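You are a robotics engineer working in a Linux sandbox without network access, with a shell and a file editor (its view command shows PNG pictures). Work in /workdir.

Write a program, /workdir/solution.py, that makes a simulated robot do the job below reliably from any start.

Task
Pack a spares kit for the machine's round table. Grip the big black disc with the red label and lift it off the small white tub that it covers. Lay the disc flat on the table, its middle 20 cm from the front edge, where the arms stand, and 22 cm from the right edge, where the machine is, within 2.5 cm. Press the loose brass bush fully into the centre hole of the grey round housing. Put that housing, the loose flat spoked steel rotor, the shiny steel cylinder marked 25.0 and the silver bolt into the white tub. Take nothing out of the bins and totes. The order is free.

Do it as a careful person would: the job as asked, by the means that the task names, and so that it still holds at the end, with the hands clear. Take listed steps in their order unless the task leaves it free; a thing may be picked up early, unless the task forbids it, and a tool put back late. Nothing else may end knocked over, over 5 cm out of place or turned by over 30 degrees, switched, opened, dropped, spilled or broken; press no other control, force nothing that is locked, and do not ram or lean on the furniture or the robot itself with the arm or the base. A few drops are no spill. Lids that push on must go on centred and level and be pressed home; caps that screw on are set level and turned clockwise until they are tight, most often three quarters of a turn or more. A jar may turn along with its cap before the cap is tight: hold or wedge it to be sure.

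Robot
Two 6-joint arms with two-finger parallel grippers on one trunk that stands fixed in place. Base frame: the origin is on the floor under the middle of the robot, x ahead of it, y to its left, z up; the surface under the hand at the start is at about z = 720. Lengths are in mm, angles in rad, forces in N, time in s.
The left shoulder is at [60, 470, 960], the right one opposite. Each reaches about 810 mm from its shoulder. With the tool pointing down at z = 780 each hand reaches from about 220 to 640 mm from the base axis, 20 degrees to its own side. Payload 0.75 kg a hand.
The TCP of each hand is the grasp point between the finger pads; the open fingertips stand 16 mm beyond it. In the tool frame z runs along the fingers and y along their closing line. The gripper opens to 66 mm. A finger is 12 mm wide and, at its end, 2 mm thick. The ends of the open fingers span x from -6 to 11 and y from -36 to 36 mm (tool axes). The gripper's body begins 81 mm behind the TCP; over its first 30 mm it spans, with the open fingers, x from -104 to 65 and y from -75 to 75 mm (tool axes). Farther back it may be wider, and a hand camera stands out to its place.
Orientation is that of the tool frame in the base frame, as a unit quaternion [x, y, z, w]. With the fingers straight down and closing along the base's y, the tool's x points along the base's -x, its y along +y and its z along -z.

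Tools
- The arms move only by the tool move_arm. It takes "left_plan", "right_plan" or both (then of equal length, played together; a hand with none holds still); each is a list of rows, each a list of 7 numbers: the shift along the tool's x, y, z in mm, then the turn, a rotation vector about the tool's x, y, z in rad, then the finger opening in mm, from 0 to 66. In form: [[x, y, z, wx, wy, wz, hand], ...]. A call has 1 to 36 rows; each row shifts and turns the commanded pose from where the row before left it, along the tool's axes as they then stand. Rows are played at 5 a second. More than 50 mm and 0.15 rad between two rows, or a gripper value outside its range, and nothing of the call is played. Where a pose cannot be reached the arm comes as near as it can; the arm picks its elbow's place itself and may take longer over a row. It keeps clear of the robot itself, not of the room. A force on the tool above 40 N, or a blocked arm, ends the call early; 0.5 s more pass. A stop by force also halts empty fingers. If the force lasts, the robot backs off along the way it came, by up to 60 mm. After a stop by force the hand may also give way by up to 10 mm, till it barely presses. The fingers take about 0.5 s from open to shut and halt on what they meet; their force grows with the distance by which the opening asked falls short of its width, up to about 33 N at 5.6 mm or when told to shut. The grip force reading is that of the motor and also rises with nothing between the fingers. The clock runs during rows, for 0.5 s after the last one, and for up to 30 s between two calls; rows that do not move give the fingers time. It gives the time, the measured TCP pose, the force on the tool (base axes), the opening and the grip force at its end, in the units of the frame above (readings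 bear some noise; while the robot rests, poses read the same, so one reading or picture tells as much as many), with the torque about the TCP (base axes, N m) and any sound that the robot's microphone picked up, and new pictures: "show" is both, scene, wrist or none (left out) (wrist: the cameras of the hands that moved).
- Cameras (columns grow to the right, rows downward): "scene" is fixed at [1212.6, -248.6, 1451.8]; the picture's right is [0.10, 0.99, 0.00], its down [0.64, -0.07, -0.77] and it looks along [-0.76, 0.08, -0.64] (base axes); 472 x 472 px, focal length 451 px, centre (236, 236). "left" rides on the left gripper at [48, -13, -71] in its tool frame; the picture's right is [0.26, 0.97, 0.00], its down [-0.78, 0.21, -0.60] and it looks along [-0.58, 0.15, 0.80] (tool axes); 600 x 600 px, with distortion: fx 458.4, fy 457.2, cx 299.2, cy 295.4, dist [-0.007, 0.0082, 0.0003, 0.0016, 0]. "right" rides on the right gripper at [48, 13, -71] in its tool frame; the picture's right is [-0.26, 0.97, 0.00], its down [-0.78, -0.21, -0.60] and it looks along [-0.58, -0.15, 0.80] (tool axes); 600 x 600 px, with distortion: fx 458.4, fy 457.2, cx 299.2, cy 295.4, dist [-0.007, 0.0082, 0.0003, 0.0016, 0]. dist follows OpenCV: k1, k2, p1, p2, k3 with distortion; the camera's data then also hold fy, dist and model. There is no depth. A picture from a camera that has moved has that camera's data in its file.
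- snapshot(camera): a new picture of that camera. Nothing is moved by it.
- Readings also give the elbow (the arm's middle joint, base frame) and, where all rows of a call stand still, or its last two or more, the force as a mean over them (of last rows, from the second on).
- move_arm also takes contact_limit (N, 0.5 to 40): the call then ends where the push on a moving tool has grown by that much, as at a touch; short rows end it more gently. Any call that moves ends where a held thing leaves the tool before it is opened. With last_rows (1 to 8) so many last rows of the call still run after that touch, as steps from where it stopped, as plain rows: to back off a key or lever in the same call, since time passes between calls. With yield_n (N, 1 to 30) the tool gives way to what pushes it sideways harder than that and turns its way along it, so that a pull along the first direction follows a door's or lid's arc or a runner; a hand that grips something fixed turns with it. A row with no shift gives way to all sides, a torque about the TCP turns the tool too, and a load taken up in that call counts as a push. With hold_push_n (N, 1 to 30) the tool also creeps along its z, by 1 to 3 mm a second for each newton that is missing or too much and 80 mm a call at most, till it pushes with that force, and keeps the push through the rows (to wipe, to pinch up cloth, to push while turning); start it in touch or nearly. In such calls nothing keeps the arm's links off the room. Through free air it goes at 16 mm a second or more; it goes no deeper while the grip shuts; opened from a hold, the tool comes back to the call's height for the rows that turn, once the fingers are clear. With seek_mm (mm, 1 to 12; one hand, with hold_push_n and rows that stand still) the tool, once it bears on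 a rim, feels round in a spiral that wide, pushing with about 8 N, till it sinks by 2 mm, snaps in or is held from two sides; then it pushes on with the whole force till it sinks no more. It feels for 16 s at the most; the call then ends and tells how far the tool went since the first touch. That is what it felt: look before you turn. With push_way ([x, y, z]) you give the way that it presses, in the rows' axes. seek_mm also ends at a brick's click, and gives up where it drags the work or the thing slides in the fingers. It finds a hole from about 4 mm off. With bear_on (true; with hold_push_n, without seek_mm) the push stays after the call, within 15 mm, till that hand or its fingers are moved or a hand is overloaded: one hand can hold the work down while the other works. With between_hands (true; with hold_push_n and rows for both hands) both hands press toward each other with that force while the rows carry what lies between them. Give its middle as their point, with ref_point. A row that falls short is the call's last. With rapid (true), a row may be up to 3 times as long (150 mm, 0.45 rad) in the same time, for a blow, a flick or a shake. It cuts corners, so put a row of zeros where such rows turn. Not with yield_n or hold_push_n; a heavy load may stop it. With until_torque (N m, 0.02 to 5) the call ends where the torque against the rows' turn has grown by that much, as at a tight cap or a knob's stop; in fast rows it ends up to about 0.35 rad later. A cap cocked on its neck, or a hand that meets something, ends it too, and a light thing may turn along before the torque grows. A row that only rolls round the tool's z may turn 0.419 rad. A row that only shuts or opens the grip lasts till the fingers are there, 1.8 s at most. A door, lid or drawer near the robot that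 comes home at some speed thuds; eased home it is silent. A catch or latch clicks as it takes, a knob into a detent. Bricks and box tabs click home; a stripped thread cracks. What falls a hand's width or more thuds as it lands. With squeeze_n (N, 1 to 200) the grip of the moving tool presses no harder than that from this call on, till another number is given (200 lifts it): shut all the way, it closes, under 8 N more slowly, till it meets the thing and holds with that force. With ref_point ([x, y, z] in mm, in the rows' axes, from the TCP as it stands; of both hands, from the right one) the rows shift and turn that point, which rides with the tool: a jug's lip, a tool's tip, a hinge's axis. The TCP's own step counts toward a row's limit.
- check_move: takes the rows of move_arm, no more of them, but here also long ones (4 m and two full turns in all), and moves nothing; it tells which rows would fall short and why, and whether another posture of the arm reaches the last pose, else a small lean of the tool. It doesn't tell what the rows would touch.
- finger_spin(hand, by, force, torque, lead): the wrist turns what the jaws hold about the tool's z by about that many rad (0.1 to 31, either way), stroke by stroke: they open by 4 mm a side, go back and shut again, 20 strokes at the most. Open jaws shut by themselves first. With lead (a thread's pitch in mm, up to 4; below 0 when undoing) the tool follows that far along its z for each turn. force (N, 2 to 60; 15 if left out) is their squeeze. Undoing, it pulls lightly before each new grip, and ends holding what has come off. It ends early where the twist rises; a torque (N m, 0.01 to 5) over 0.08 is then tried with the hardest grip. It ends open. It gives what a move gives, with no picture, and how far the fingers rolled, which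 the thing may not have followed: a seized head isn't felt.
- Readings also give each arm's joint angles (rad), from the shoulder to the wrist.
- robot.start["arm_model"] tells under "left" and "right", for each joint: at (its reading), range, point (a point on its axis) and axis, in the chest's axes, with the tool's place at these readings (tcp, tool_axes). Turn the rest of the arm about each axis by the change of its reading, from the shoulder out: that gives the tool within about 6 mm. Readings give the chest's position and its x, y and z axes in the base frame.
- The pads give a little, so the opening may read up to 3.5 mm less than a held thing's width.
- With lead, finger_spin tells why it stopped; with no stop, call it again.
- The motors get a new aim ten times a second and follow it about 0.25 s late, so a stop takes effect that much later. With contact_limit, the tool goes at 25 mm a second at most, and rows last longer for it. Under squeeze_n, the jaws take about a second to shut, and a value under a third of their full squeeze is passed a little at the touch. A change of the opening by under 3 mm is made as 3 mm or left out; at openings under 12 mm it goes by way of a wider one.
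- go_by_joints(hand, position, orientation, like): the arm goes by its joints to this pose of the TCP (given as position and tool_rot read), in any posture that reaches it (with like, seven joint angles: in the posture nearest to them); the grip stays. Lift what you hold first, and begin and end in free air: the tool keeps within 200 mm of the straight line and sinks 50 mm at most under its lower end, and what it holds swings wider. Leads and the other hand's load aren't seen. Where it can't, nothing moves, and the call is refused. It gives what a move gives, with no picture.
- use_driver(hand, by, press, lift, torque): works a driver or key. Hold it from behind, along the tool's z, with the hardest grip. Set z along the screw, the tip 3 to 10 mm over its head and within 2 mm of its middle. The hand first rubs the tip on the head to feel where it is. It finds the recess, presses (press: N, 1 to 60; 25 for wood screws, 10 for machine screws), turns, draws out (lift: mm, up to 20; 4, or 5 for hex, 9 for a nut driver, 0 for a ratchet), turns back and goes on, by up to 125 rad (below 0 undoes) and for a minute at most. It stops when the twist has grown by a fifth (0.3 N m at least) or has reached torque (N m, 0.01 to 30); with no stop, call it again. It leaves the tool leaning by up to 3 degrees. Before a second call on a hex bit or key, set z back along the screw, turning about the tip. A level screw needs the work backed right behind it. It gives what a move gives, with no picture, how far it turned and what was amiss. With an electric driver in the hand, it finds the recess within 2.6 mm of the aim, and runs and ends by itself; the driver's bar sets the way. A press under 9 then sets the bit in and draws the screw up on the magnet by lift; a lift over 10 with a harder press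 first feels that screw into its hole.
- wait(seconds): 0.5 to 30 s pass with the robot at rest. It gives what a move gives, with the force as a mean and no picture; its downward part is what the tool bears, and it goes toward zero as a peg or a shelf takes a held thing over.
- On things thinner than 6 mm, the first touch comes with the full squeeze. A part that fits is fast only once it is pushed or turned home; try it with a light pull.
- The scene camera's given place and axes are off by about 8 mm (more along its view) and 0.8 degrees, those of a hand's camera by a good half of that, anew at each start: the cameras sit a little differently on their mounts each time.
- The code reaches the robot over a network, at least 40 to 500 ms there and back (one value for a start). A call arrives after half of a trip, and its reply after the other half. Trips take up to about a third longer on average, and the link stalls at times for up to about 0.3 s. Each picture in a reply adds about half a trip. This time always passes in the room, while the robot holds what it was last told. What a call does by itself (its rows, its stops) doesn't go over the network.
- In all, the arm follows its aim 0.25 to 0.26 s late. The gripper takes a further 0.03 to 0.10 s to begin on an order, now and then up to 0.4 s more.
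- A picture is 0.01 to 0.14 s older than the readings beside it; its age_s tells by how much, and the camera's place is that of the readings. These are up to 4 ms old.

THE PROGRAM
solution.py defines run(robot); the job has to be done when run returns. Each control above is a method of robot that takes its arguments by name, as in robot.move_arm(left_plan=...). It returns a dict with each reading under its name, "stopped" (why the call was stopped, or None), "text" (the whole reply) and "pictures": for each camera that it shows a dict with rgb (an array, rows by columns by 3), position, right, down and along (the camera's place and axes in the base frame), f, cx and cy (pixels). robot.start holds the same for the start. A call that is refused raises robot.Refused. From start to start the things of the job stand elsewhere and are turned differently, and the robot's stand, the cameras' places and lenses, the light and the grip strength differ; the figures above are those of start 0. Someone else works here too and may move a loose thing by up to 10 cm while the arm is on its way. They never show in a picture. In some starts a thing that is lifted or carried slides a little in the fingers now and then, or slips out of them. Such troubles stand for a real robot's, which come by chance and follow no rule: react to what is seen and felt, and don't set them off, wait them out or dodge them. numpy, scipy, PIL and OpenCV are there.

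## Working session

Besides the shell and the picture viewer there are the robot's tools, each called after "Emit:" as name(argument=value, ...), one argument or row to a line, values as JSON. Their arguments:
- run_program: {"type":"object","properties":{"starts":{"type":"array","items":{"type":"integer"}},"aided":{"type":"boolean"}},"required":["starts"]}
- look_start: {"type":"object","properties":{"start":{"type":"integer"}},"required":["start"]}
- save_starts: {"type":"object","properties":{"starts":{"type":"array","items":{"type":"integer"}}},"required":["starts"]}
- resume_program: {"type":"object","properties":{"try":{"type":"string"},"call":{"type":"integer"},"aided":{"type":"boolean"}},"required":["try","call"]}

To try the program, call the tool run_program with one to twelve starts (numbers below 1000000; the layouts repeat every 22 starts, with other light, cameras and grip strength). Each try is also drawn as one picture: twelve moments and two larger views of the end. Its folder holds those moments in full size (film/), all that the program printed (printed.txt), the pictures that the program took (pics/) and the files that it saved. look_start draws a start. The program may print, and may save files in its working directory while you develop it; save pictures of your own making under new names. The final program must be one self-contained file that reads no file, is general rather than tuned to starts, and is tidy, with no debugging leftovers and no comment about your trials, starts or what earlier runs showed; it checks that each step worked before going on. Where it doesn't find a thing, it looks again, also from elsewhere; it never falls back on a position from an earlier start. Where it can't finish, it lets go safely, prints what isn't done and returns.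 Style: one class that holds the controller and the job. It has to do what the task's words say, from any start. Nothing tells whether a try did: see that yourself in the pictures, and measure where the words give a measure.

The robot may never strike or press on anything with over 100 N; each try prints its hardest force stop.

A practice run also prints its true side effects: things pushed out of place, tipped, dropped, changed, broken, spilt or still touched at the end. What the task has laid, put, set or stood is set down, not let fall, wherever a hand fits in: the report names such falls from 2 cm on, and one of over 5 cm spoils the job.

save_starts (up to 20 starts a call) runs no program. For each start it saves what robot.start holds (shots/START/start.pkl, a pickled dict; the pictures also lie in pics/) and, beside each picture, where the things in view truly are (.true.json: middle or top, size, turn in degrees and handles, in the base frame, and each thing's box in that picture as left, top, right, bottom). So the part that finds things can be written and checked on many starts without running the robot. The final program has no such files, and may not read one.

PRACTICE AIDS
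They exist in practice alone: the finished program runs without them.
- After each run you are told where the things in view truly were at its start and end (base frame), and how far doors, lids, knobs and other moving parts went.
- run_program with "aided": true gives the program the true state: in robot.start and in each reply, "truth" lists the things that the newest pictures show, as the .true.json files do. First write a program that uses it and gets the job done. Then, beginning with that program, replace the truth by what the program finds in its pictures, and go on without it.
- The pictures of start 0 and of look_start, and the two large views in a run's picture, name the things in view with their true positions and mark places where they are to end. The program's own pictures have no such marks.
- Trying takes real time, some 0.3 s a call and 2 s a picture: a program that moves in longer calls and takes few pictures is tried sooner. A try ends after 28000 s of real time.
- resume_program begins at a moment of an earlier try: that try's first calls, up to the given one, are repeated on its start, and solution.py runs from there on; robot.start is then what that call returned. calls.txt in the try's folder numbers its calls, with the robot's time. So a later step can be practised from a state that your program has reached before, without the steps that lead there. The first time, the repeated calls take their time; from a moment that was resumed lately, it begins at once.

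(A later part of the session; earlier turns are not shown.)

```bash
cd /workdir; ls; wc -l src/*.py; cat solution.py; cat dev/lib.py; cat tmp/ed.py; cat tmp/sum.sh
```

```text
dev
pics
runs
shots
solution.py
src
start0
tmp
  159 src/a_geometry.py
  269 src/b_vision.py
  112 src/c_classify.py
  119 src/d_room.py
  255 src/e_control.py
  252 src/f_seeing.py
  148 src/g_planning.py
  449 src/h_job.py
 1763 total
import sys; sys.path.insert(0,'/workdir/dev')
from lib import *
def run(robot):
    J=Dev(robot)
    try: J.work()
    finally: J.save()
import glob,pickle,time
_src=''.join(open(f).read() for f in sorted(glob.glob('/workdir/src/[a-z]_*.py')))
open('/workdir/tmp/all.py','w').write(_src)
exec(compile(_src,'/workdir/tmp/all.py','exec'))
np.set_printoptions(suppress=True,linewidth=220,precision=1)
NAME={'disc':'disc','housing':'tall housing','bushed housing':'tall housing','bush':'brass bush','cylinder':'setting master','rotor':'rotor','bolt':'bolt','tub':'weighing tub'}
class Spy:
    def __init__(s,r): s.r=r; s.start=r.start; s.Refused=r.Refused; s.log=[('start',{},r.start)]; s.truth={}; s.eat(r.start)
    def eat(s,rep):
        for t in rep.get('truth') or []:
            for k,n in NAME.items():
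                if t['name']==n and 'centre' in t and t['centre'][0]<s.truth.get('disc0',[600])[0]+130:
                    if k in s.truth and k in('rotor','bush','housing','bushed housing') and np.linalg.norm(np.subtract(t['centre'],s.truth[k]['centre']))>5 and t['centre'][0]>s.truth.get('disc0',[600])[0]+90: continue
                    s.truth[k]=t
                    if k=='disc': s.truth.setdefault('disc0',t['centre'])
    def __getattr__(s,n):
        def f(**kw):
            rep=getattr(s.r,n)(**kw); s.log.append((n,kw,rep)); s.eat(rep); return rep
        return f
class Dev(KitPacker):
    def __init__(s,robot):
        s.f=open('out.txt','w'); s.views=[]; super().__init__(Spy(robot))
    def log(s,*a): print(f'[{len(s.robot.log)-1}]',*[round(x,2) if isinstance(x,float) else x for x in a],file=s.f,flush=True)
    def log_move(s,arm,goal,q,way):
        s.log('  mv',arm.hand[0],'t',s.reply['t'],'to',goal[0].round(0),'err',(arm.p-goal[0]).round(1),'D %.0f'%np.linalg.norm(arm.p-200*arm.rot[:,2]-arm.shoulder),'F',s.reply[arm.hand+'_contact_force'],'gap',arm.gap,arm.held.kind if arm.held else '',s.reply['text'][s.reply['text'].find('ound'):][:40] if 'ound' in s.reply['text'] else '')
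    def log_seen(s,kind,seen,view):
        tr=s.robot.truth.get(kind); tr=(tr['centre'],tr['foot_top_z'][0],tr['yaw'],tr['tilt']) if tr else None
        s.views.append(dict(i=len(s.robot.log)-1,kind=kind,seen=seen and {k:v for k,v in vars(seen).items() if k!='mark'},p=view.p,rot=view.rot,gap=view.gap,load=view.load,hand=view.arm.hand,cp=view.arm.camera_p,cr=view.arm.camera_rot))
        s.log('  see',kind,*((seen.base,'yaw %.0f fit %.2f view %.2f'%(np.degrees(seen.yaw),seen.fit,seen.in_view)) if seen else ('NONE',)),'truth',tr)
    def log_things(s):
        for k,t in s.things.items():
            tr=s.robot.truth.get(k)
            s.log('   ',k,t.base,'truth err',(t.base[:2]-tr['centre'][:2]) if tr else None)
        for h,a in s.arms.items(): s.log('   ',h,np.degrees(a.errors[:6]),a.errors[6:9],np.degrees(a.errors[9:]))
    def save(s): pickle.dump(s.robot.log,open('log.pkl','wb')); pickle.dump(s.views,open('views.pkl','wb'))
def resume(robot,d,call):
    L=pickle.load(open(f'/workdir/runs/{d}/log.pkl','rb')); now=robot.start
    class W:
        start=L[0][2]; Refused=robot.Refused
        def __getattr__(s,n): return getattr(robot,n)
    J=Dev(W()); J.take_readings(now)
    for h,a in J.arms.items():
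        for n,kw,r in L[1:call+1]:
            if n=='go_by_joints' and kw['hand']==h: a.command=np.array(kw['position']),Rotation.from_quat(kw['orientation']).as_matrix()
            for row in kw.get(h+'_plan') or []:
                p,rot=a.command; a.command=p+rot@row[:3],rot@turn(row[3:6]); a.opening=row[6]
            if r['stopped'] and kw.get(h+'_plan'): a.command=read_pose(r,h)
    return J
class Hybrid:
    """Replays a run's first calls from its log, then goes on with the real robot."""
    def __init__(s,robot,d,n):
        s.r=robot; s.L=pickle.load(open(f'/workdir/runs/{d}/log.pkl','rb'))[:n+1]; s.start=s.L[0][2]; s.i=0; s.Refused=robot.Refused; s.off=0
    def __getattr__(s,name):
        def f(**kw):
            s.i+=1
            if s.i>=len(s.L): return getattr(s.r,name)(**kw)
            n,k,r=s.L[s.i]; assert n==name,(s.i,n,name)
            for h in HANDS:
                if h+'_plan' in kw:
                    d=np.abs(np.sum(kw[h+'_plan'],0)-np.sum(k[h+'_plan'],0))[:3].max()
                    if d>0.2: print('REPLAY DIFFERS',s.i,round(d,2))
            return r
        return f
def sub(f,a,b,n=1):
    s=open(f).read(); assert s.count(a)>=1,(f,a); open(f,'w').write(s.replace(a,b,n))
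def between(f,a,b,new):
    s=open(f).read(); i=s.index(a); j=s.index(b,i) if b else len(s); open(f,'w').write(s[:i]+new+s[j:])
A,B,C,D,E,F,G,H=['/workdir/src/'+n+'.py' for n in 'a_geometry b_vision c_classify d_room e_control f_seeing g_planning h_job'.split()]
#!/bin/bash
# short digest of a run's log
for d in /workdir/runs/$1_*; do echo "== $(basename $d)"; grep "SETBACK\|grip \|stopover\|pinch\|HANGING\| rel \| miss \|proud\|short\|in tub\|top press\|NONE" $d/out.txt | sed "s/{'name.*'centre': \(\[[^]]*\]\).*/\1/; s/ cost.*draw \[0. 0. 0.\] \[\]//; s/; the commanded.*//; s/ truth.*//" | tr '\n' ';' | sed 's/  */ /g'; echo; done
```

```bash
cd /workdir; cat src/e_control.py
```

```text
# ---------------------------------------------------------------- the robot and the job

# By how much a joint's command has to lead it to move it backward and forward: a fixed part and
# a part per mm of the level lever from the joint to the tool. It also gives way per N mm of load.
LEADS = np.outer([-1, 1], [2.3, 0, 0, 2.7, 3.8, 2.5]) * 1e-3
LEVER_LEADS = np.array([[0, -85, -45, 0, 0, 0], [0, -8, 0, 0, 0, 0]]) * 1e-6
GIVE = np.array([0, 3.8, 3.0, 35.0, 35.0, 0]) * 1e-6
# Spread of an arm's errors: its joints' zeros, the place of its foot and the tilt of its camera.
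ERROR_SPREAD = np.array([0.06] * 6 + [10.0] * 3 + [0.007] * 3)
JOINT_NOISE = 0.002
STRAY = 18.0  # a thing that is seen farther than this from its place has been moved
STRENGTH = 13300.0  # the moment in N mm that a shoulder lifts

# Places of a camera from which the table is surveyed, with the hand's yaw and lean in degrees.
SURVEY = {
    "right": [((320, -430, 1120), 0, -25), ((280, -220, 1120), 10, -20), ((300, -120, 1060), 50, -10),
              ((480, -300, 1040), 110, -10), ((500, -370, 930), 155, 25)],
    "left": [((280, 80, 1100), -30, -15), ((300, 120, 1020), 10, 0), ((420, 300, 1060), -90, -10),
             ((290, 300, 1120), -10, -20)],
}
FRONT_VIEWS = [((500, -370, 930), 155, 25), ((520, -420, 920), 165, 20), ((470, -300, 900), 150, 25)]
RIGHT_VIEWS = [((320, -430, 1120), 0, -25), ((420, -380, 1040), -70, -10), ((380, -450, 1060), -30, -20)]

# How things are gripped: the height of the fingertips over the foot, the width there, the
# opening to come with, and the weight in N.
GRIPS = {
    "disc": Record(low=47.0, width=24.0, opening=46.0, weight=4.5),
    "bush": Record(low=7.5, width=21.0, opening=38.0, weight=0.0),
    "housing": Record(low=11.0, width=48.0, opening=OPEN, weight=0.8),
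    "bushed housing": Record(low=11.0, width=48.0, opening=OPEN, weight=0.8),
    "cylinder": Record(low=12.0, width=48.0, opening=OPEN, weight=3.0),
    "rotor": Record(low=2.5, width=54.0, opening=OPEN, weight=0.6),
    "bolt": Record(low=2.0, width=10.0, opening=28.0, weight=0.4),
    "tub": Record(low=46.0, width=4.0, opening=22.0, weight=0.0),
}
PAD = TIP - [0, 0, 4]
LEANS = np.radians([0, 5, 10, 15, 20, 26, 32, 38, -8, -16])
TURNS = np.radians(np.arange(-105, 106, 15))

# The tub's contents in the order of packing. Each comes down by way of these places in the tub:
# along, across and the height of its foot. Sliding down opposite walls, two just fit side by side.
LAYOUT = {
    "bolt": [(12, 35, 73), (14, 37, 3.5)],
    "cylinder": [(-19, 2, 73), (-29, 3, 30), (-26.5, 3, 3.5)],
    "bushed housing": [(19, -3, 73), (28, -4, 34), (24.5, -4, 3.5)],
    "rotor": [(-19, 0, 73), (-20, 0, 28.5)],
}
TUB_LEAN, PRESS_LEAN, BOLT_ROLL = np.radians([10.5, 10.5, 15])
TUB_WALL = 55.0
ATTEMPTS = 7
COVER_HEIGHT, FROM_FRONT, FROM_RIGHT = 25.0, 200.0, 220.0


def led_pose(arm, q, way, push=0.0):
    """The command that brings the joints to q; way is -1 to 1 as each moves backward or forward.

    It bears what the hand holds, and pushes down with so many N more.
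    """
    levers = forward(arm, q)[2][2]
    load = GRIPS[arm.held.kind].weight if arm.held and arm.held.borne else 0.0
    back, forth = arm.leads + LEVER_LEADS * np.abs(levers) + (load - push) * GIVE * levers
    return forward(arm, q + (back + forth) / 2 + way * np.maximum(forth - back, 0) / 2)[:2]


def grip_place(thing, rot):
    """Where the TCP is when it grips a thing with these axes."""
    lean = np.arccos(-rot[2, 2])
    pad = thing.base + (GRIPS[thing.kind].low + 4 * np.cos(lean) + 5 * np.sin(lean)) * UP
    if thing.kind == "bolt":
        pad = pad - 6 * heading(thing.yaw)
    return pad - rot @ PAD


def overlap(kind):
    """How far the fingertips reach below the highest point of a gripped thing."""
    return (56.0 if kind == "disc" else 30.0 if "housing" in kind else SHAPES[kind].top) - GRIPS[kind].low


def headroom(kind, rot):
    """From how far back along the fingers a thing is approached, so that they begin clear of its top."""
    return max(overlap(kind) + 8, 20) / -rot[2, 2]


def foot_of(arm):
    """Where the middle of the held thing's foot is."""
    return arm.p + arm.rot @ arm.held.offset


def grips(arm):
    """Whether the fingers stand as far apart as the held thing is wide."""
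    return abs(arm.gap + 1 - GRIPS[arm.held.kind].width) < min(5, GRIPS[arm.held.kind].width * 0.6)


def within(tub, points):
    """How far points lie inside the walls of a tub."""
    return TUB_WALL - np.abs((points - tub.base) @ turn(tub.yaw * UP))[..., :2].max(-1)


def set_at(thing, base, yaw=None):
    """A thing as it would be at another place."""
    return Record(**{**vars(thing), "base": base, "level": base[2], "mark": None,
                     "yaw": thing.yaw if yaw is None else yaw})


class Setback(Exception):
    """A step didn't work as planned."""


class KitPacker:
    """The controller of both arms, and the job."""

    def __init__(self, robot):
        self.robot = robot
        self.arms = {hand: self.make_arm(hand) for hand in HANDS}
        self.things, self.packed, self.shots = {}, {}, []
        self.fixtures, self.clutter, self.lane = np.array([PLATFORM]), np.zeros((0, 4)), np.zeros((0, 4))
        self.front = self.right = self.goal = self.tub_home = None
        self.uncovered, self.presser = False, None
        self.take_readings(robot.start)

    def make_arm(self, hand):
        start = self.robot.start
        model, picture = start["arm_model"][hand], start["pictures"][hand]
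        chest, axes = np.array(start["chest position"]), np.array(model["axis"])[JOINTS]
        p, rot = read_pose(start, hand)
        camera_rot = nearest_rotation([picture["right"], picture["down"], picture["along"]])
        points = np.array(model["point"])[JOINTS] + chest
        return Record(hand=hand, axes=axes / np.linalg.norm(axes, axis=1, keepdims=True), points=points,
                      shoulder=points[1], q_model=np.array(model["at"])[JOINTS], p_model=chest + model["tcp"],
                      rot_model=nearest_rotation(model["tool_axes"]), limits=np.array(model["range"])[JOINTS].T,
                      camera_p=(picture["position"] - p) @ rot, camera_rot=rot.T @ camera_rot,
                      errors=np.zeros(12), leads=LEADS.copy(), strength=STRENGTH, command=(p, rot),
                      opening=OPEN, held=None, parked=False)

    # ------------------------------------------------------------ moving

    def take_readings(self, reply):
        self.reply = reply
        for hand, arm in self.arms.items():
            q = np.array(reply[hand + "_joint angles"])[JOINTS]
            exact = inverse(arm, *read_pose(reply, hand), q)
            arm.q = q if exact is None else exact
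            arm.gap = reply[hand + "_finger_gap"]
            arm.p, arm.rot, _ = true_pose(arm, arm.q)

    def play(self, arm, commands, **options):
        """Plays the rows that take the commanded pose through these poses."""
        rows = []
        for p, rot in commands:
            p_from, rot_from = arm.command
            swing = turn_vector(rot_from.T @ rot)
            count = int(max(np.linalg.norm(p - p_from) / 48, np.linalg.norm(swing) / 0.145)) + 1
            for k in range(count):
                shift = (p - p_from) @ rot_from @ turn(swing * k / count)
                rows.append([*(np.r_[shift, swing] / count).tolist(), float(arm.opening)])
            arm.command = p, rot
        for first in range(0, len(rows), 36):
            self.take_readings(self.robot.move_arm(**{arm.hand + "_plan": rows[first:first + 36]}, **options))
            if self.reply["stopped"]:
                reason = self.reply["stopped"]
                self.regain_command(arm)
                raise Setback(f"the {arm.hand} arm was {reason}")

    def regain_command(self, arm):
        """Makes the commanded pose known by giving it outright."""
        arm.command = p, rot = led_pose(arm, arm.q, 0)
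        self.take_readings(self.robot.go_by_joints(
            hand=arm.hand, position=p.tolist(), orientation=Rotation.from_matrix(rot).as_quat().tolist(),
            like=self.reply[arm.hand + "_joint angles"]))

    def move(self, arm, *goals, step=35.0, free=True):
        """Takes the true tool along straight lines through these poses.

        Each joint's command leads it by as much as its friction takes, and slackens at the end.
        In free air, what a joint then still lacks is added to its lead.
        """
        start, q, way, commands = (arm.p, arm.rot), arm.q, np.zeros(6), []
        for goal in goals:
            swing = max(np.linalg.norm(turn_vector(start[1].T @ goal[1])), abs(tool_yaw(goal[1]) - tool_yaw(start[1])))
            count = int(1.5 * max(np.linalg.norm(goal[0] - start[0]) / step, swing / 0.13)) + 2
            for share in np.sin(np.arange(1, count + 1) / count * np.pi / 2) ** 2:
                q_next = true_joints(arm, *between(*start, *goal, share), q)
                if q_next is None:
                    raise Setback(f"the {arm.hand} arm can't reach that far")
                way, q = np.clip(way + (q_next - q) / 0.0005, -1, 1), q_next
                commands.append(led_pose(arm, q, way))
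            start = goal
        arm.parked = False
        self.play(arm, commands + commands[-1:] * 2 + [led_pose(arm, q, 0)] * 2)
        self.log_move(arm, goals[-1], q, way)
        if free:
            arm.leads += np.array([way < -0.9, way > 0.9]) * np.clip(0.5 * (q - arm.q), -0.01, 0.01)
            arm.leads = np.clip(arm.leads, LEADS - 0.014, LEADS + 0.014)

    def settle(self, arm, p, rot):
        """Corrects a pose in free air until it is reached."""
        for _ in range(3):
            if np.linalg.norm(arm.p - p) > 2.5 or np.linalg.norm(turn_vector(arm.rot.T @ rot)) > 0.03:
                self.move(arm, (p, rot))

    def press(self, arm, force):
        """Pushes straight down by loading just the joints that bear the push, and slackens again.

        Returns by how much the tool comes up in that.
        """
        way = -np.sign(forward(arm, arm.q)[2][2]) * [0, 1, 1, 0, 0, 0]
        with suppress(Setback):
            self.play(arm, [led_pose(arm, arm.q, way, force * min(k / 6, 1)) for k in range(12)])
        self.log('  press', force, arm.p, self.reply[arm.hand + '_contact_force'])
        lowest = arm.p[2]
        self.play(arm, [led_pose(arm, arm.q, 0)] * 2)
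        return arm.p[2] - lowest

    def travel(self, arm, p, rot):
        """Goes to a pose in free air, no higher than it takes to pass over what lies between."""
        for other in self.arms.values():
            if other is not arm:
                self.park(other)
        self.pass_over(arm, p, rot)

    def pass_over(self, arm, p, rot):
        points, margin, stair = hand_points(arm.opening), 25.0, FAR
        if arm.held:
            points, stair = np.vstack([hand_points(arm.gap), arm.held.corners]), 20.0
            margin = 10.0 + 1.5 * GRIPS[arm.held.kind].weight
        columns = np.vstack([self.obstacles(), self.clutter, [0, 0, FAR, 0]])
        poses = [between(arm.p, arm.rot, p, rot, share) for share in np.linspace(0, 1, int(span(p, arm.p) / 15) + 8)]
        needs = []
        for place, axes in poses:
            offsets = points @ axes.T
            heights = TABLE + margin + columns[:, 3] - offsets[:, 2:]
            needs.append(heights[beside(place + offsets, columns) < margin].max())
        needs = np.maximum(np.maximum(needs[:-1], needs[1:]), min(p[2], arm.p[2]))
        needs = np.minimum(np.maximum.accumulate(needs), np.maximum.accumulate(needs[::-1])[::-1])
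        levels = np.r_[arm.p[2], needs.max() - (needs.max() - needs) // stair * stair, p[2]]
        corners = []
        for k, (place, axes) in enumerate(poses):
            before, after = levels[k:k + 2]
            heights = [after] * int(after > before + 1) if k == 0 else [before] * int(before > after + 1) \
                if k == len(poses) - 1 else [before, after] * int(before != after)
            corners += [(np.r_[place[:2], height], axes) for height in heights]
        self.move(arm, *corners, (p, rot), step=22.0 if arm.held else 35.0)

    def park(self, arm):
        if not arm.parked:
            side = np.sign(arm.shoulder[1])
            self.pass_over(arm, np.array([300, 420 * side, 1000]), tool_down(-0.2 * side))
            arm.parked = True

    def set_opening(self, arm, opening):
        if opening != arm.opening and arm.held is None:
            arm.opening = opening
            self.play(arm, [arm.command] * 3)
```

```bash
cd /workdir; cat src/h_job.py
```

```text
    # ------------------------------------------------------------ handling

    def holder(self, kind):
        return next((arm for arm in self.arms.values() if arm.held and arm.held.kind == kind), None)

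    def close_in(self, grip, kind):
        """Brings the open fingers before a thing, aiming anew by sight. False if it has been moved."""
        arm, rot, planned = grip.arm, grip.rot, self.things[kind]

        def stays():
            thing = self.things[kind]
            return span(planned.base, thing.base) < 15 and (kind != "bolt" or abs(wrap(thing.yaw - planned.yaw)) < 0.2)

        def view_before(distance):
            self.travel(arm, grip_place(self.things[kind], rot) - distance * rot[:, 2], rot)
            return self.take_view(arm)

        self.set_opening(arm, GRIPS[kind].opening)
        if kind != "disc" and not self.spot(kind, view_before(75.0 if kind == "bolt" else 90.0), 130.0):
            self.find(kind)
        if stays() and kind != "bolt" and not self.confirm(kind, view_before(70.0 if kind == "disc" else headroom(kind, rot))):
            self.find(kind)
        self.set_opening(arm, GRIPS[kind].opening)
        return stays()

    def lower(self, arm, p, rot):
        """Goes slowly to a pose among things, and fails if something is in the way."""
        self.move(arm, (p, rot), step=12.0, free=False)
        if span(arm.p, p) > 2 or not -3 < arm.p[2] - p[2] < 1.5:
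            self.move(arm, (p, rot), free=False)
        if span(arm.p, p) > 4 or abs(arm.p[2] - p[2]) > 6.5:
            raise Setback(f"something is in the way of the {arm.hand} hand")

    def shut_on(self, arm, thing, lean):
        self.set_opening(arm, 0.0)
        self.play(arm, [arm.command] * 2)
        offset = (thing.base - arm.p) @ arm.rot
        if thing.kind != "tub":
            offset[1] = 0.0
        arm.held = Record(kind=thing.kind, lean=lean, offset=offset, axis=heading(thing.yaw) @ arm.rot,
                          corners=(corners_of(thing) - arm.p) @ arm.rot, borne=False, lifted=False)
        self.check_hold(arm)

    def check_hold(self, arm):
        if not grips(arm):
            raise Setback(f"the {arm.held.kind} is not between the fingers")

    def forget_hold(self, arm):
        """Takes it that the held thing now stands below where it was in the hand."""
        held, base, arm.held = arm.held, at_height(foot_of(arm), 0), None
        covers = held.kind == "disc" and span(base, self.things["tub"].base) < 30
        self.things[held.kind] = set_at(self.things[held.kind], base + covers * COVER_HEIGHT * UP,
                                        bearing(arm.rot @ held.axis))

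    def take(self, kind, onward):
        """Picks a thing up with a grip that suits what comes next, and returns the arm."""
        if self.holder(kind):
            return self.holder(kind)
        self.empty_hands()
        for _ in range(5):
            grip = self.plan_grip(kind, onward)
            if grip is None:
                raise Setback(f"no hand gets at the {kind}")
            self.log('grip', kind, grip.arm.hand, 'lean', np.degrees(grip.lean), 'yaw', np.degrees(tool_yaw(grip.rot)), 'cost', grip.cost, 'draw', grip.draw.path[-1] - grip.draw.path[0], grip.draw.blockers)
            if self.things[kind].level > TABLE:
                self.lane = np.c_[grip.draw.path[:, :2], np.tile([SHAPES[kind].radius + 6, 0], (len(grip.draw.path), 1))]
            if grip.draw.blockers:
                self.stop_over(grip.draw.blockers[0], self.arms.values())
            elif self.close_in(grip, kind):
                break
        else:
            raise Setback(f"the {kind} doesn't keep its place")
        arm, rot, thing = grip.arm, grip.rot, self.things[kind]
        p = grip_place(thing, rot)
        before = p - headroom(kind, rot) * rot[:, 2]
        if np.linalg.norm(arm.p - before) > 25:
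            self.travel(arm, before - 15 * rot[:, 2], rot)
        self.settle(arm, before, rot)
        self.lower(arm, p, rot)
        self.shut_on(arm, thing, grip.lean)
        self.lift(arm, grip.draw.path[-1] - grip.draw.path[0])
        return arm

    def lift(self, arm, shift):
        """Slides the gripped thing by shift, and lifts it there. The disc draws the tub along."""
        thing, p, rot = self.things[arm.held.kind], arm.p + shift, arm.rot
        if thing.level > TABLE:
            tub = self.things.get("tub", Record(kind="tub", yaw=0.0))
            self.tub_home = at_height(thing.base, 0) if self.tub_home is None else self.tub_home
            self.things["tub"] = set_at(tub, at_height(thing.base + shift, 0))
        if shift.any():
            self.move(arm, (p, rot), step=8.0, free=False)
        arm.held.borne = True
        for _ in range(2):
            if not arm.held.lifted:
                self.move(arm, (p + 14 * UP, rot), step=10.0)
                arm.held.lifted = arm.p[2] > p[2] + 6
        self.check_hold(arm)
        if not arm.held.lifted:
            raise Setback(f"the {thing.kind} doesn't come up")

    def bring_down(self, arm, path, rot):
        """Takes the held thing's foot over to a path and down along it; returns how far above the end it stays."""
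        places = np.array(path) - rot @ arm.held.offset
        self.travel(arm, places[0], rot)
        self.settle(arm, places[0], rot)
        self.check_hold(arm)
        self.move(arm, *[(p, rot) for p in places[1:-1]], (places[-1] - 2 * UP, rot), step=12.0, free=False)
        self.check_hold(arm)
        return arm.p[2] - places[-1][2]

    def put_down(self, arm, base, rot):
        """Sets the held thing down on the table, lets go and draws the fingers clear."""
        kind = arm.held.kind
        if self.bring_down(arm, [base + 20 * UP, base], rot) > overlap(kind) + 4:
            if kind != "disc":
                self.clutter = np.vstack([self.clutter, [*base[:2], SHAPES[kind].radius, CLUTTER_HEIGHT]])
            raise Setback(f"the {kind} has met something on its way down")
        self.let_go(arm, GRIPS[kind].opening, 45.0)

    def let_go(self, arm, opening, rise):
        self.forget_hold(arm)
        self.play(arm, [led_pose(arm, arm.q, 0)])
        self.set_opening(arm, opening)
        if arm.gap < opening - 2.5:  # fingers that are spread against two walls would take them along
            self.set_opening(arm, arm.gap - 3)
        self.move(arm, (arm.p + rise * UP, arm.rot), step=15.0, free=False)

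    def stop_over(self, kind, takers):
        """Sets a thing down at a free place where one of these arms reaches it easily."""
        arm = self.take(kind, lambda arm, lean: self.plan_stopover(arm, lean, kind, takers))
        pose = self.plan_stopover(arm, arm.held.lean, kind, takers)
        if pose is None:
            raise Setback(f"there is no room for the {kind}")
        self.log('stopover', kind, pose.base)
        self.put_down(arm, pose.base, pose.rot)

    def empty_hands(self):
        for arm in self.arms.values():
            if arm.held:
                self.stop_over(arm.held.kind, self.arms.values())

    def move_tub(self, base, yaw):
        """Takes the tub by a wall to another place: it is lifted while it is empty, and slid after that."""
        tub = self.things["tub"]
        poses = self.plan_pinch(tub, set_at(tub, base, yaw))
        if poses is None:
            raise Setback("no hand gets at the tub")
        here, there = poses
        arm = here.arm
        self.log('pinch', arm.hand, np.degrees(here.lean), np.degrees(tool_yaw(here.rot)), tub.base, '->', base)
        self.set_opening(arm, GRIPS["tub"].opening)
        self.travel(arm, here.p + 45 * UP, here.rot)
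        if not self.confirm("tub", self.take_view(arm)):
            self.find("tub")
            raise Setback("the tub has been moved")
        p = here.p + self.things["tub"].base - tub.base
        self.settle(arm, p + 25 * UP, here.rot)
        self.lower(arm, p, here.rot)
        self.shut_on(arm, self.things["tub"], here.lean)
        if self.packed:
            self.move(arm, (there.p, there.rot), step=8.0, free=False)
            self.let_go(arm, GRIPS["tub"].opening, 45.0)
        else:
            arm.held.borne = arm.held.lifted = True
            self.put_down(arm, base, there.rot)
        self.find("tub")

    # ------------------------------------------------------------ the job

    def lay_disc(self):
        """Lifts the disc off the tub and lays it at its place."""
        there = set_at(self.things["disc"], self.goal)

        def onward(arm, lean):
            return self.stance(arm, there, lean, GRIPS["disc"].opening)

        if not self.holder("disc"):
            for kind in [kind for kind in self.things if kind not in ("disc", "tub")]:
                if self.holder(kind) or beside(self.goal[None], columns_of(self.things[kind])).min() < SHAPES["disc"].radius + 10:
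                    self.stop_over(kind, self.arms.values())
        if self.holder("disc") or span(self.things["disc"].base, self.goal) > 12:
            arm = self.take("disc", onward)
            self.put_down(arm, self.goal, (onward(arm, arm.held.lean) or arm).rot)
        self.lane = self.lane[:0]
        self.find("disc")
        if span(self.things["disc"].base, self.goal) > 12:
            raise Setback("the disc lies off its place")
        self.find("tub")
        self.uncovered = True

    def see_bush(self, arm):
        """Sees where the held bush and the housing truly are, and whether the one sticks in the other."""
        view = self.take_view(arm)
        self.check_hold(arm)
        bush = trace(view, "bush", foot_of(arm), 0.0, 9.0)
        self.log_seen("bush", bush, view)
        if bush:
            arm.held.offset = (bush.base - arm.p) @ arm.rot
        foot = foot_of(arm)
        view.load = [(corners_of(set_at(self.things["bush"], foot)) - arm.p) @ arm.rot]
        self.place_view(view)
        if foot[2] > TABLE + SEAT + 12:
            hanging = trace(view, "housing", foot - (SEAT + 3) * UP, 0.0, 5.0)
            standing = trace(view, "housing", self.things["housing"].base, 0.0, 14.0)
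            if hanging and foot[2] - hanging.base[2] < SEAT + 8 and not (standing and standing.fit > hanging.fit):
                self.log('HANGING', foot - hanging.base)
                self.things["housing"] = set_at(self.things["housing"], at_height(foot, 0))
                return True
        if not self.confirm("housing", view):
            self.move(arm, (arm.p + 25 * UP, arm.rot), step=15.0, free=False)
            self.find("housing")
            raise Setback("the housing has been moved")
        foot, housing = foot_of(arm), self.things["housing"].base
        self.log('rel', foot - housing)
        return foot[2] - housing[2] < SEAT + 3.3 and span(foot, housing) < 1.5

    def move_bush(self, arm, rot, height, step):
        """Takes the bush's foot so high over the hole, and a little beyond it, since a push draws the hand in."""
        base = self.things["housing"].base
        foot = base + 0.7 * heading(bearing(base - arm.shoulder)) + (SHAPES["housing"].top + height) * UP
        self.move(arm, (foot - rot @ arm.held.offset, rot), step=step, free=height > 5)

    def centre_bush(self, arm, rot):
        """Sets the bush lightly on the housing, again and again; whether it comes to stand on the hole.

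        That it stands there tells how far it is from the camera, better than its size does.
        """
        for _ in range(9):
            self.move_bush(arm, rot, 0.0, 3.0)
            height = max(self.press(arm, 4.0), 0) - 0.5
            if self.see_bush(arm):
                return True
            foot, hole = foot_of(arm), self.things["housing"].base + SHAPES["housing"].top * UP
            sight = foot + SHAPES["bush"].top * UP - camera_pose(arm, arm.q)[0]
            foot += sight * np.clip(hole[2] + height - foot[2], -3, 3) / sight[2]
            arm.held.offset = (foot - arm.p) @ arm.rot
            self.log('miss', (foot - hole) @ turn(bearing(hole - arm.shoulder) * UP))
            if span(foot, hole + 0.3 * heading(bearing(hole - arm.shoulder))) < 1.4:
                return True
            self.move_bush(arm, rot, 14.0, 12.0)
        return False

    def enter_bush(self):
        """Takes the bush and pushes it into the hole as far as the fingers let it."""
        for kind in ("bush", "housing"):
            if kind not in self.things:
                self.find(kind)
        for _ in range(2):
            if not self.holder("bush") and not self.plan_grip("bush", self.plan_insertion):
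                takers = [arm for arm in self.arms.values()
                          if self.stance(arm, self.things["bush"], LEANS[2], GRIPS["bush"].opening)]
                self.stop_over("housing" if takers else "bush", takers or self.arms.values())
        arm = self.take("bush", self.plan_insertion)
        pose = self.plan_insertion(arm, arm.held.lean)
        if pose:
            self.travel(arm, pose.p + 45 * UP, pose.rot)
            self.see_bush(arm)
            self.move_bush(arm, pose.rot, 14.0, 12.0)
            self.see_bush(arm)
        if not (pose and self.centre_bush(arm, pose.rot) and self.push_bush(arm, pose.rot)):
            self.stop_over("bush", self.arms.values())
            raise Setback("the bush doesn't enter the hole")
        self.let_go(arm, GRIPS["bush"].width + 2.5, 16.0)
        del self.things["bush"]
        self.things["bushed housing"] = Record(**{**vars(self.things.pop("housing")), "kind": "bushed housing"})
        self.presser = pose

    def push_bush(self, arm, rot):
        """Whether a push makes the bush stick in the hole: it is seen to have sunk, or it lifts the housing."""
        self.press(arm, 16.0)
        if self.see_bush(arm):
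            return True
        self.move_bush(arm, rot, 11.0, 12.0)
        if not self.see_bush(arm):
            return False
        self.move_bush(arm, rot, -2.0, 3.0)
        self.press(arm, 10.0)
        return True

    def press_bush(self):
        """Presses the bush home with the fingertips, and sees whether its flange lies on the housing."""
        kind = "bushed housing"
        if self.presser is None:
            self.enter_bush()
        else:
            self.find(kind)
            self.close_in(self.presser, kind)
        arm, rot = self.presser.arm, self.presser.rot
        for force, allowed in ((26.0, 0.6), (31.0, 0.6), (31.0, 1.6)):
            p = self.things[kind].base + (SEAT + SHAPES["bush"].top + 1) * UP - rot @ (TIP + [3, 0, 0])
            self.set_opening(arm, 12.0)
            self.move(arm, (p + 10 * UP, rot), (p, rot), step=5.0, free=False)
            self.press(arm, force)
            self.log('top press', arm.p - p)
            if arm.gap > 15:
                self.set_opening(arm, GRIPS["bush"].width + 2.5)
            self.move(arm, (p + 25 * UP, rot), step=15.0, free=False)
            self.set_opening(arm, OPEN)
            view = self.take_view(arm)
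            self.confirm(kind, view)
            proud = flange_gap(view, self.things[kind].base)
            self.log('proud', proud, self.robot.truth.get('bush', {}).get('foot_top_z'))
            if proud is not None and proud < allowed:
                return
        raise Setback("the bush is not seen to be home")

    def ready_tub(self):
        """Draws the tub nearer if no arm reaches all over its floor."""
        tub = self.things["tub"]
        if self.packers(tub):
            return
        places, costs = self.free_places("tub", 88)
        costs += np.linalg.norm(places - tub.base, axis=1) / 30
        costs += np.min([strain(arm, places + 215 * UP) for arm in self.arms.values()], 0)
        for base in places[np.argsort(costs)[:20]]:
            if self.packers(set_at(tub, base)) and self.plan_pinch(tub, set_at(tub, base)):
                self.move_tub(base, tub.yaw)
                break
        if not self.packers(self.things["tub"]):
            raise Setback("the tub is out of reach")

    def pack(self, kind):
        """Puts a thing into the tub."""
        def onward(arm, lean):
            return self.plan_packing(arm, lean, kind, self.things["tub"])

        if kind in self.packed:
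            return
        holder = self.holder(kind)
        if holder and not onward(holder, holder.held.lean):
            self.stop_over(kind, self.packers(self.things["tub"]) or self.arms.values())
        if not self.holder(kind):
            self.empty_hands()
            self.ready_tub()
            if kind not in self.things:
                self.find(kind)
            for _ in range(2):
                if not self.plan_grip(kind, onward):
                    self.stop_over(kind, self.packers(self.things["tub"]))
        arm = self.take(kind, onward)
        pose = onward(arm, arm.held.lean)
        if pose:
            base = at_height(self.things["tub"].base - 28 * heading(tool_yaw(pose.rot)), 75)
            rot = tool_down(tool_yaw(pose.rot), pose.lean)
            self.travel(arm, base - rot @ arm.held.offset, rot)
            if not self.confirm("tub", self.take_view(arm)):
                self.find("tub")
            pose = onward(arm, arm.held.lean)
        if pose is None:
            raise Setback("the tub has been moved out of reach")
        short = self.bring_down(arm, pose.path, pose.rot)
        self.log('short', short)
        if pose.path[-1][2] + short + SHAPES[kind].top > TABLE + SHAPES["tub"].top + 5:
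            raise Setback(f"the {kind} has met something on its way into the tub")
        self.let_go(arm, GRIPS[kind].width + (7 if kind == "bolt" else 5), TABLE + 95 - pose.path[-1][2] - short)
        if not self.lies_in_tub(kind, let_go_there=True):
            raise Setback(f"the {kind} has come down beside the tub")

    def lies_in_tub(self, kind, let_go_there=False):
        """Whether a look into the tub shows a thing; one let go in there may be hidden, if it isn't beside it."""
        view, tub = self.find("tub"), self.things["tub"]
        middle = at_height(tub.base, LAYOUT[kind][-1][2])
        if kind == "bolt":
            seen = find_bolt(view, middle, 45.0, lambda points: within(tub, points) > 9, 0.6)
        else:
            seen = detect(view, kind, middle, 40.0)
        self.log('in tub', kind, seen and (seen.base - tub.base) @ turn(tub.yaw * UP), seen and seen.fit)
        if seen is None and let_go_there:
            self.spot(kind, view, 200.0)
        if seen or let_go_there and within(tub, self.things[kind].base) > 0:
            self.packed[kind] = self.things.pop(kind)
        return kind in self.packed

    def return_tub(self):
        """Slides the tub back to where it stood."""
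        for _ in range(3):
            tub = self.things["tub"]
            if span(tub.base, self.tub_home) < 25:
                return
            self.move_tub(self.tub_home, tub.yaw)
        raise Setback("the tub is not back at its place")

    def recover(self):
        """After a setback: draws the hands up, and looks for what has been lost."""
        for arm in self.arms.values():
            if arm.parked:
                continue
            lost = arm.held.kind if arm.held and not (arm.held.lifted and grips(arm)) else None
            if lost:
                arm.strength *= 0.95 if grips(arm) and lost != "tub" else 1.0
                self.forget_hold(arm)
                self.play(arm, [led_pose(arm, arm.q, 0)])
            if arm.held is None and arm.opening == 0:
                self.set_opening(arm, min(arm.gap + 12, OPEN))
            height = max(arm.p[2], min(arm.p[2] + 50, TABLE + 100))
            self.move(arm, (np.r_[arm.p[:2], height], arm.rot), step=15.0, free=False)
            over_tub = lost in LAYOUT and self.uncovered and within(self.things["tub"], self.things[lost].base) > -30
            if lost and not (over_tub and self.lies_in_tub(lost)):
                self.find(lost)

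    def attempt(self, step, *arguments):
        """Whether a step of the job gets done within a few tries."""
        for again in range(ATTEMPTS):
            try:
                if again:
                    self.recover()
                step(*arguments)
                return True
            except (Setback, self.robot.Refused) as setback:
                print(f"Setback: {setback}")
                self.log('SETBACK', setback)
        return False

    def withdraw(self):
        """Sets down whatever is still held, at a free place or else just where it is, and takes both hands away."""
        with suppress(Setback):
            self.empty_hands()
        for arm in self.arms.values():
            if arm.held:
                self.move(arm, (arm.p - (foot_of(arm)[2] - TABLE) * UP, arm.rot), step=8.0, free=False)
                self.let_go(arm, GRIPS[arm.held.kind].opening, 70.0)
        for arm in self.arms.values():
            self.set_opening(arm, OPEN)
            self.park(arm)

    def work(self):
        """Does the job step by step, and prints what is left undone."""
        undone = []

        def do(name, possible, *step):
            if not (possible and self.attempt(*step)):
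                undone.append(name)

        do("surveying the table", True, self.survey)
        surveyed = not undone
        do("laying the disc", surveyed, self.lay_disc)
        do("pressing the bush home", surveyed, self.press_bush)
        for kind in LAYOUT:
            do(f"packing the {kind}", self.uncovered and (self.presser or kind != "bushed housing"), self.pack, kind)
        do("putting the tub back", self.uncovered, self.return_tub)
        do("checking the disc", self.uncovered, self.lay_disc)
        do("clearing the hands", True, self.withdraw)
        print("Not done: " + ", ".join(undone) if undone else "The kit is packed.")


def run(robot):
    KitPacker(robot).work()
```

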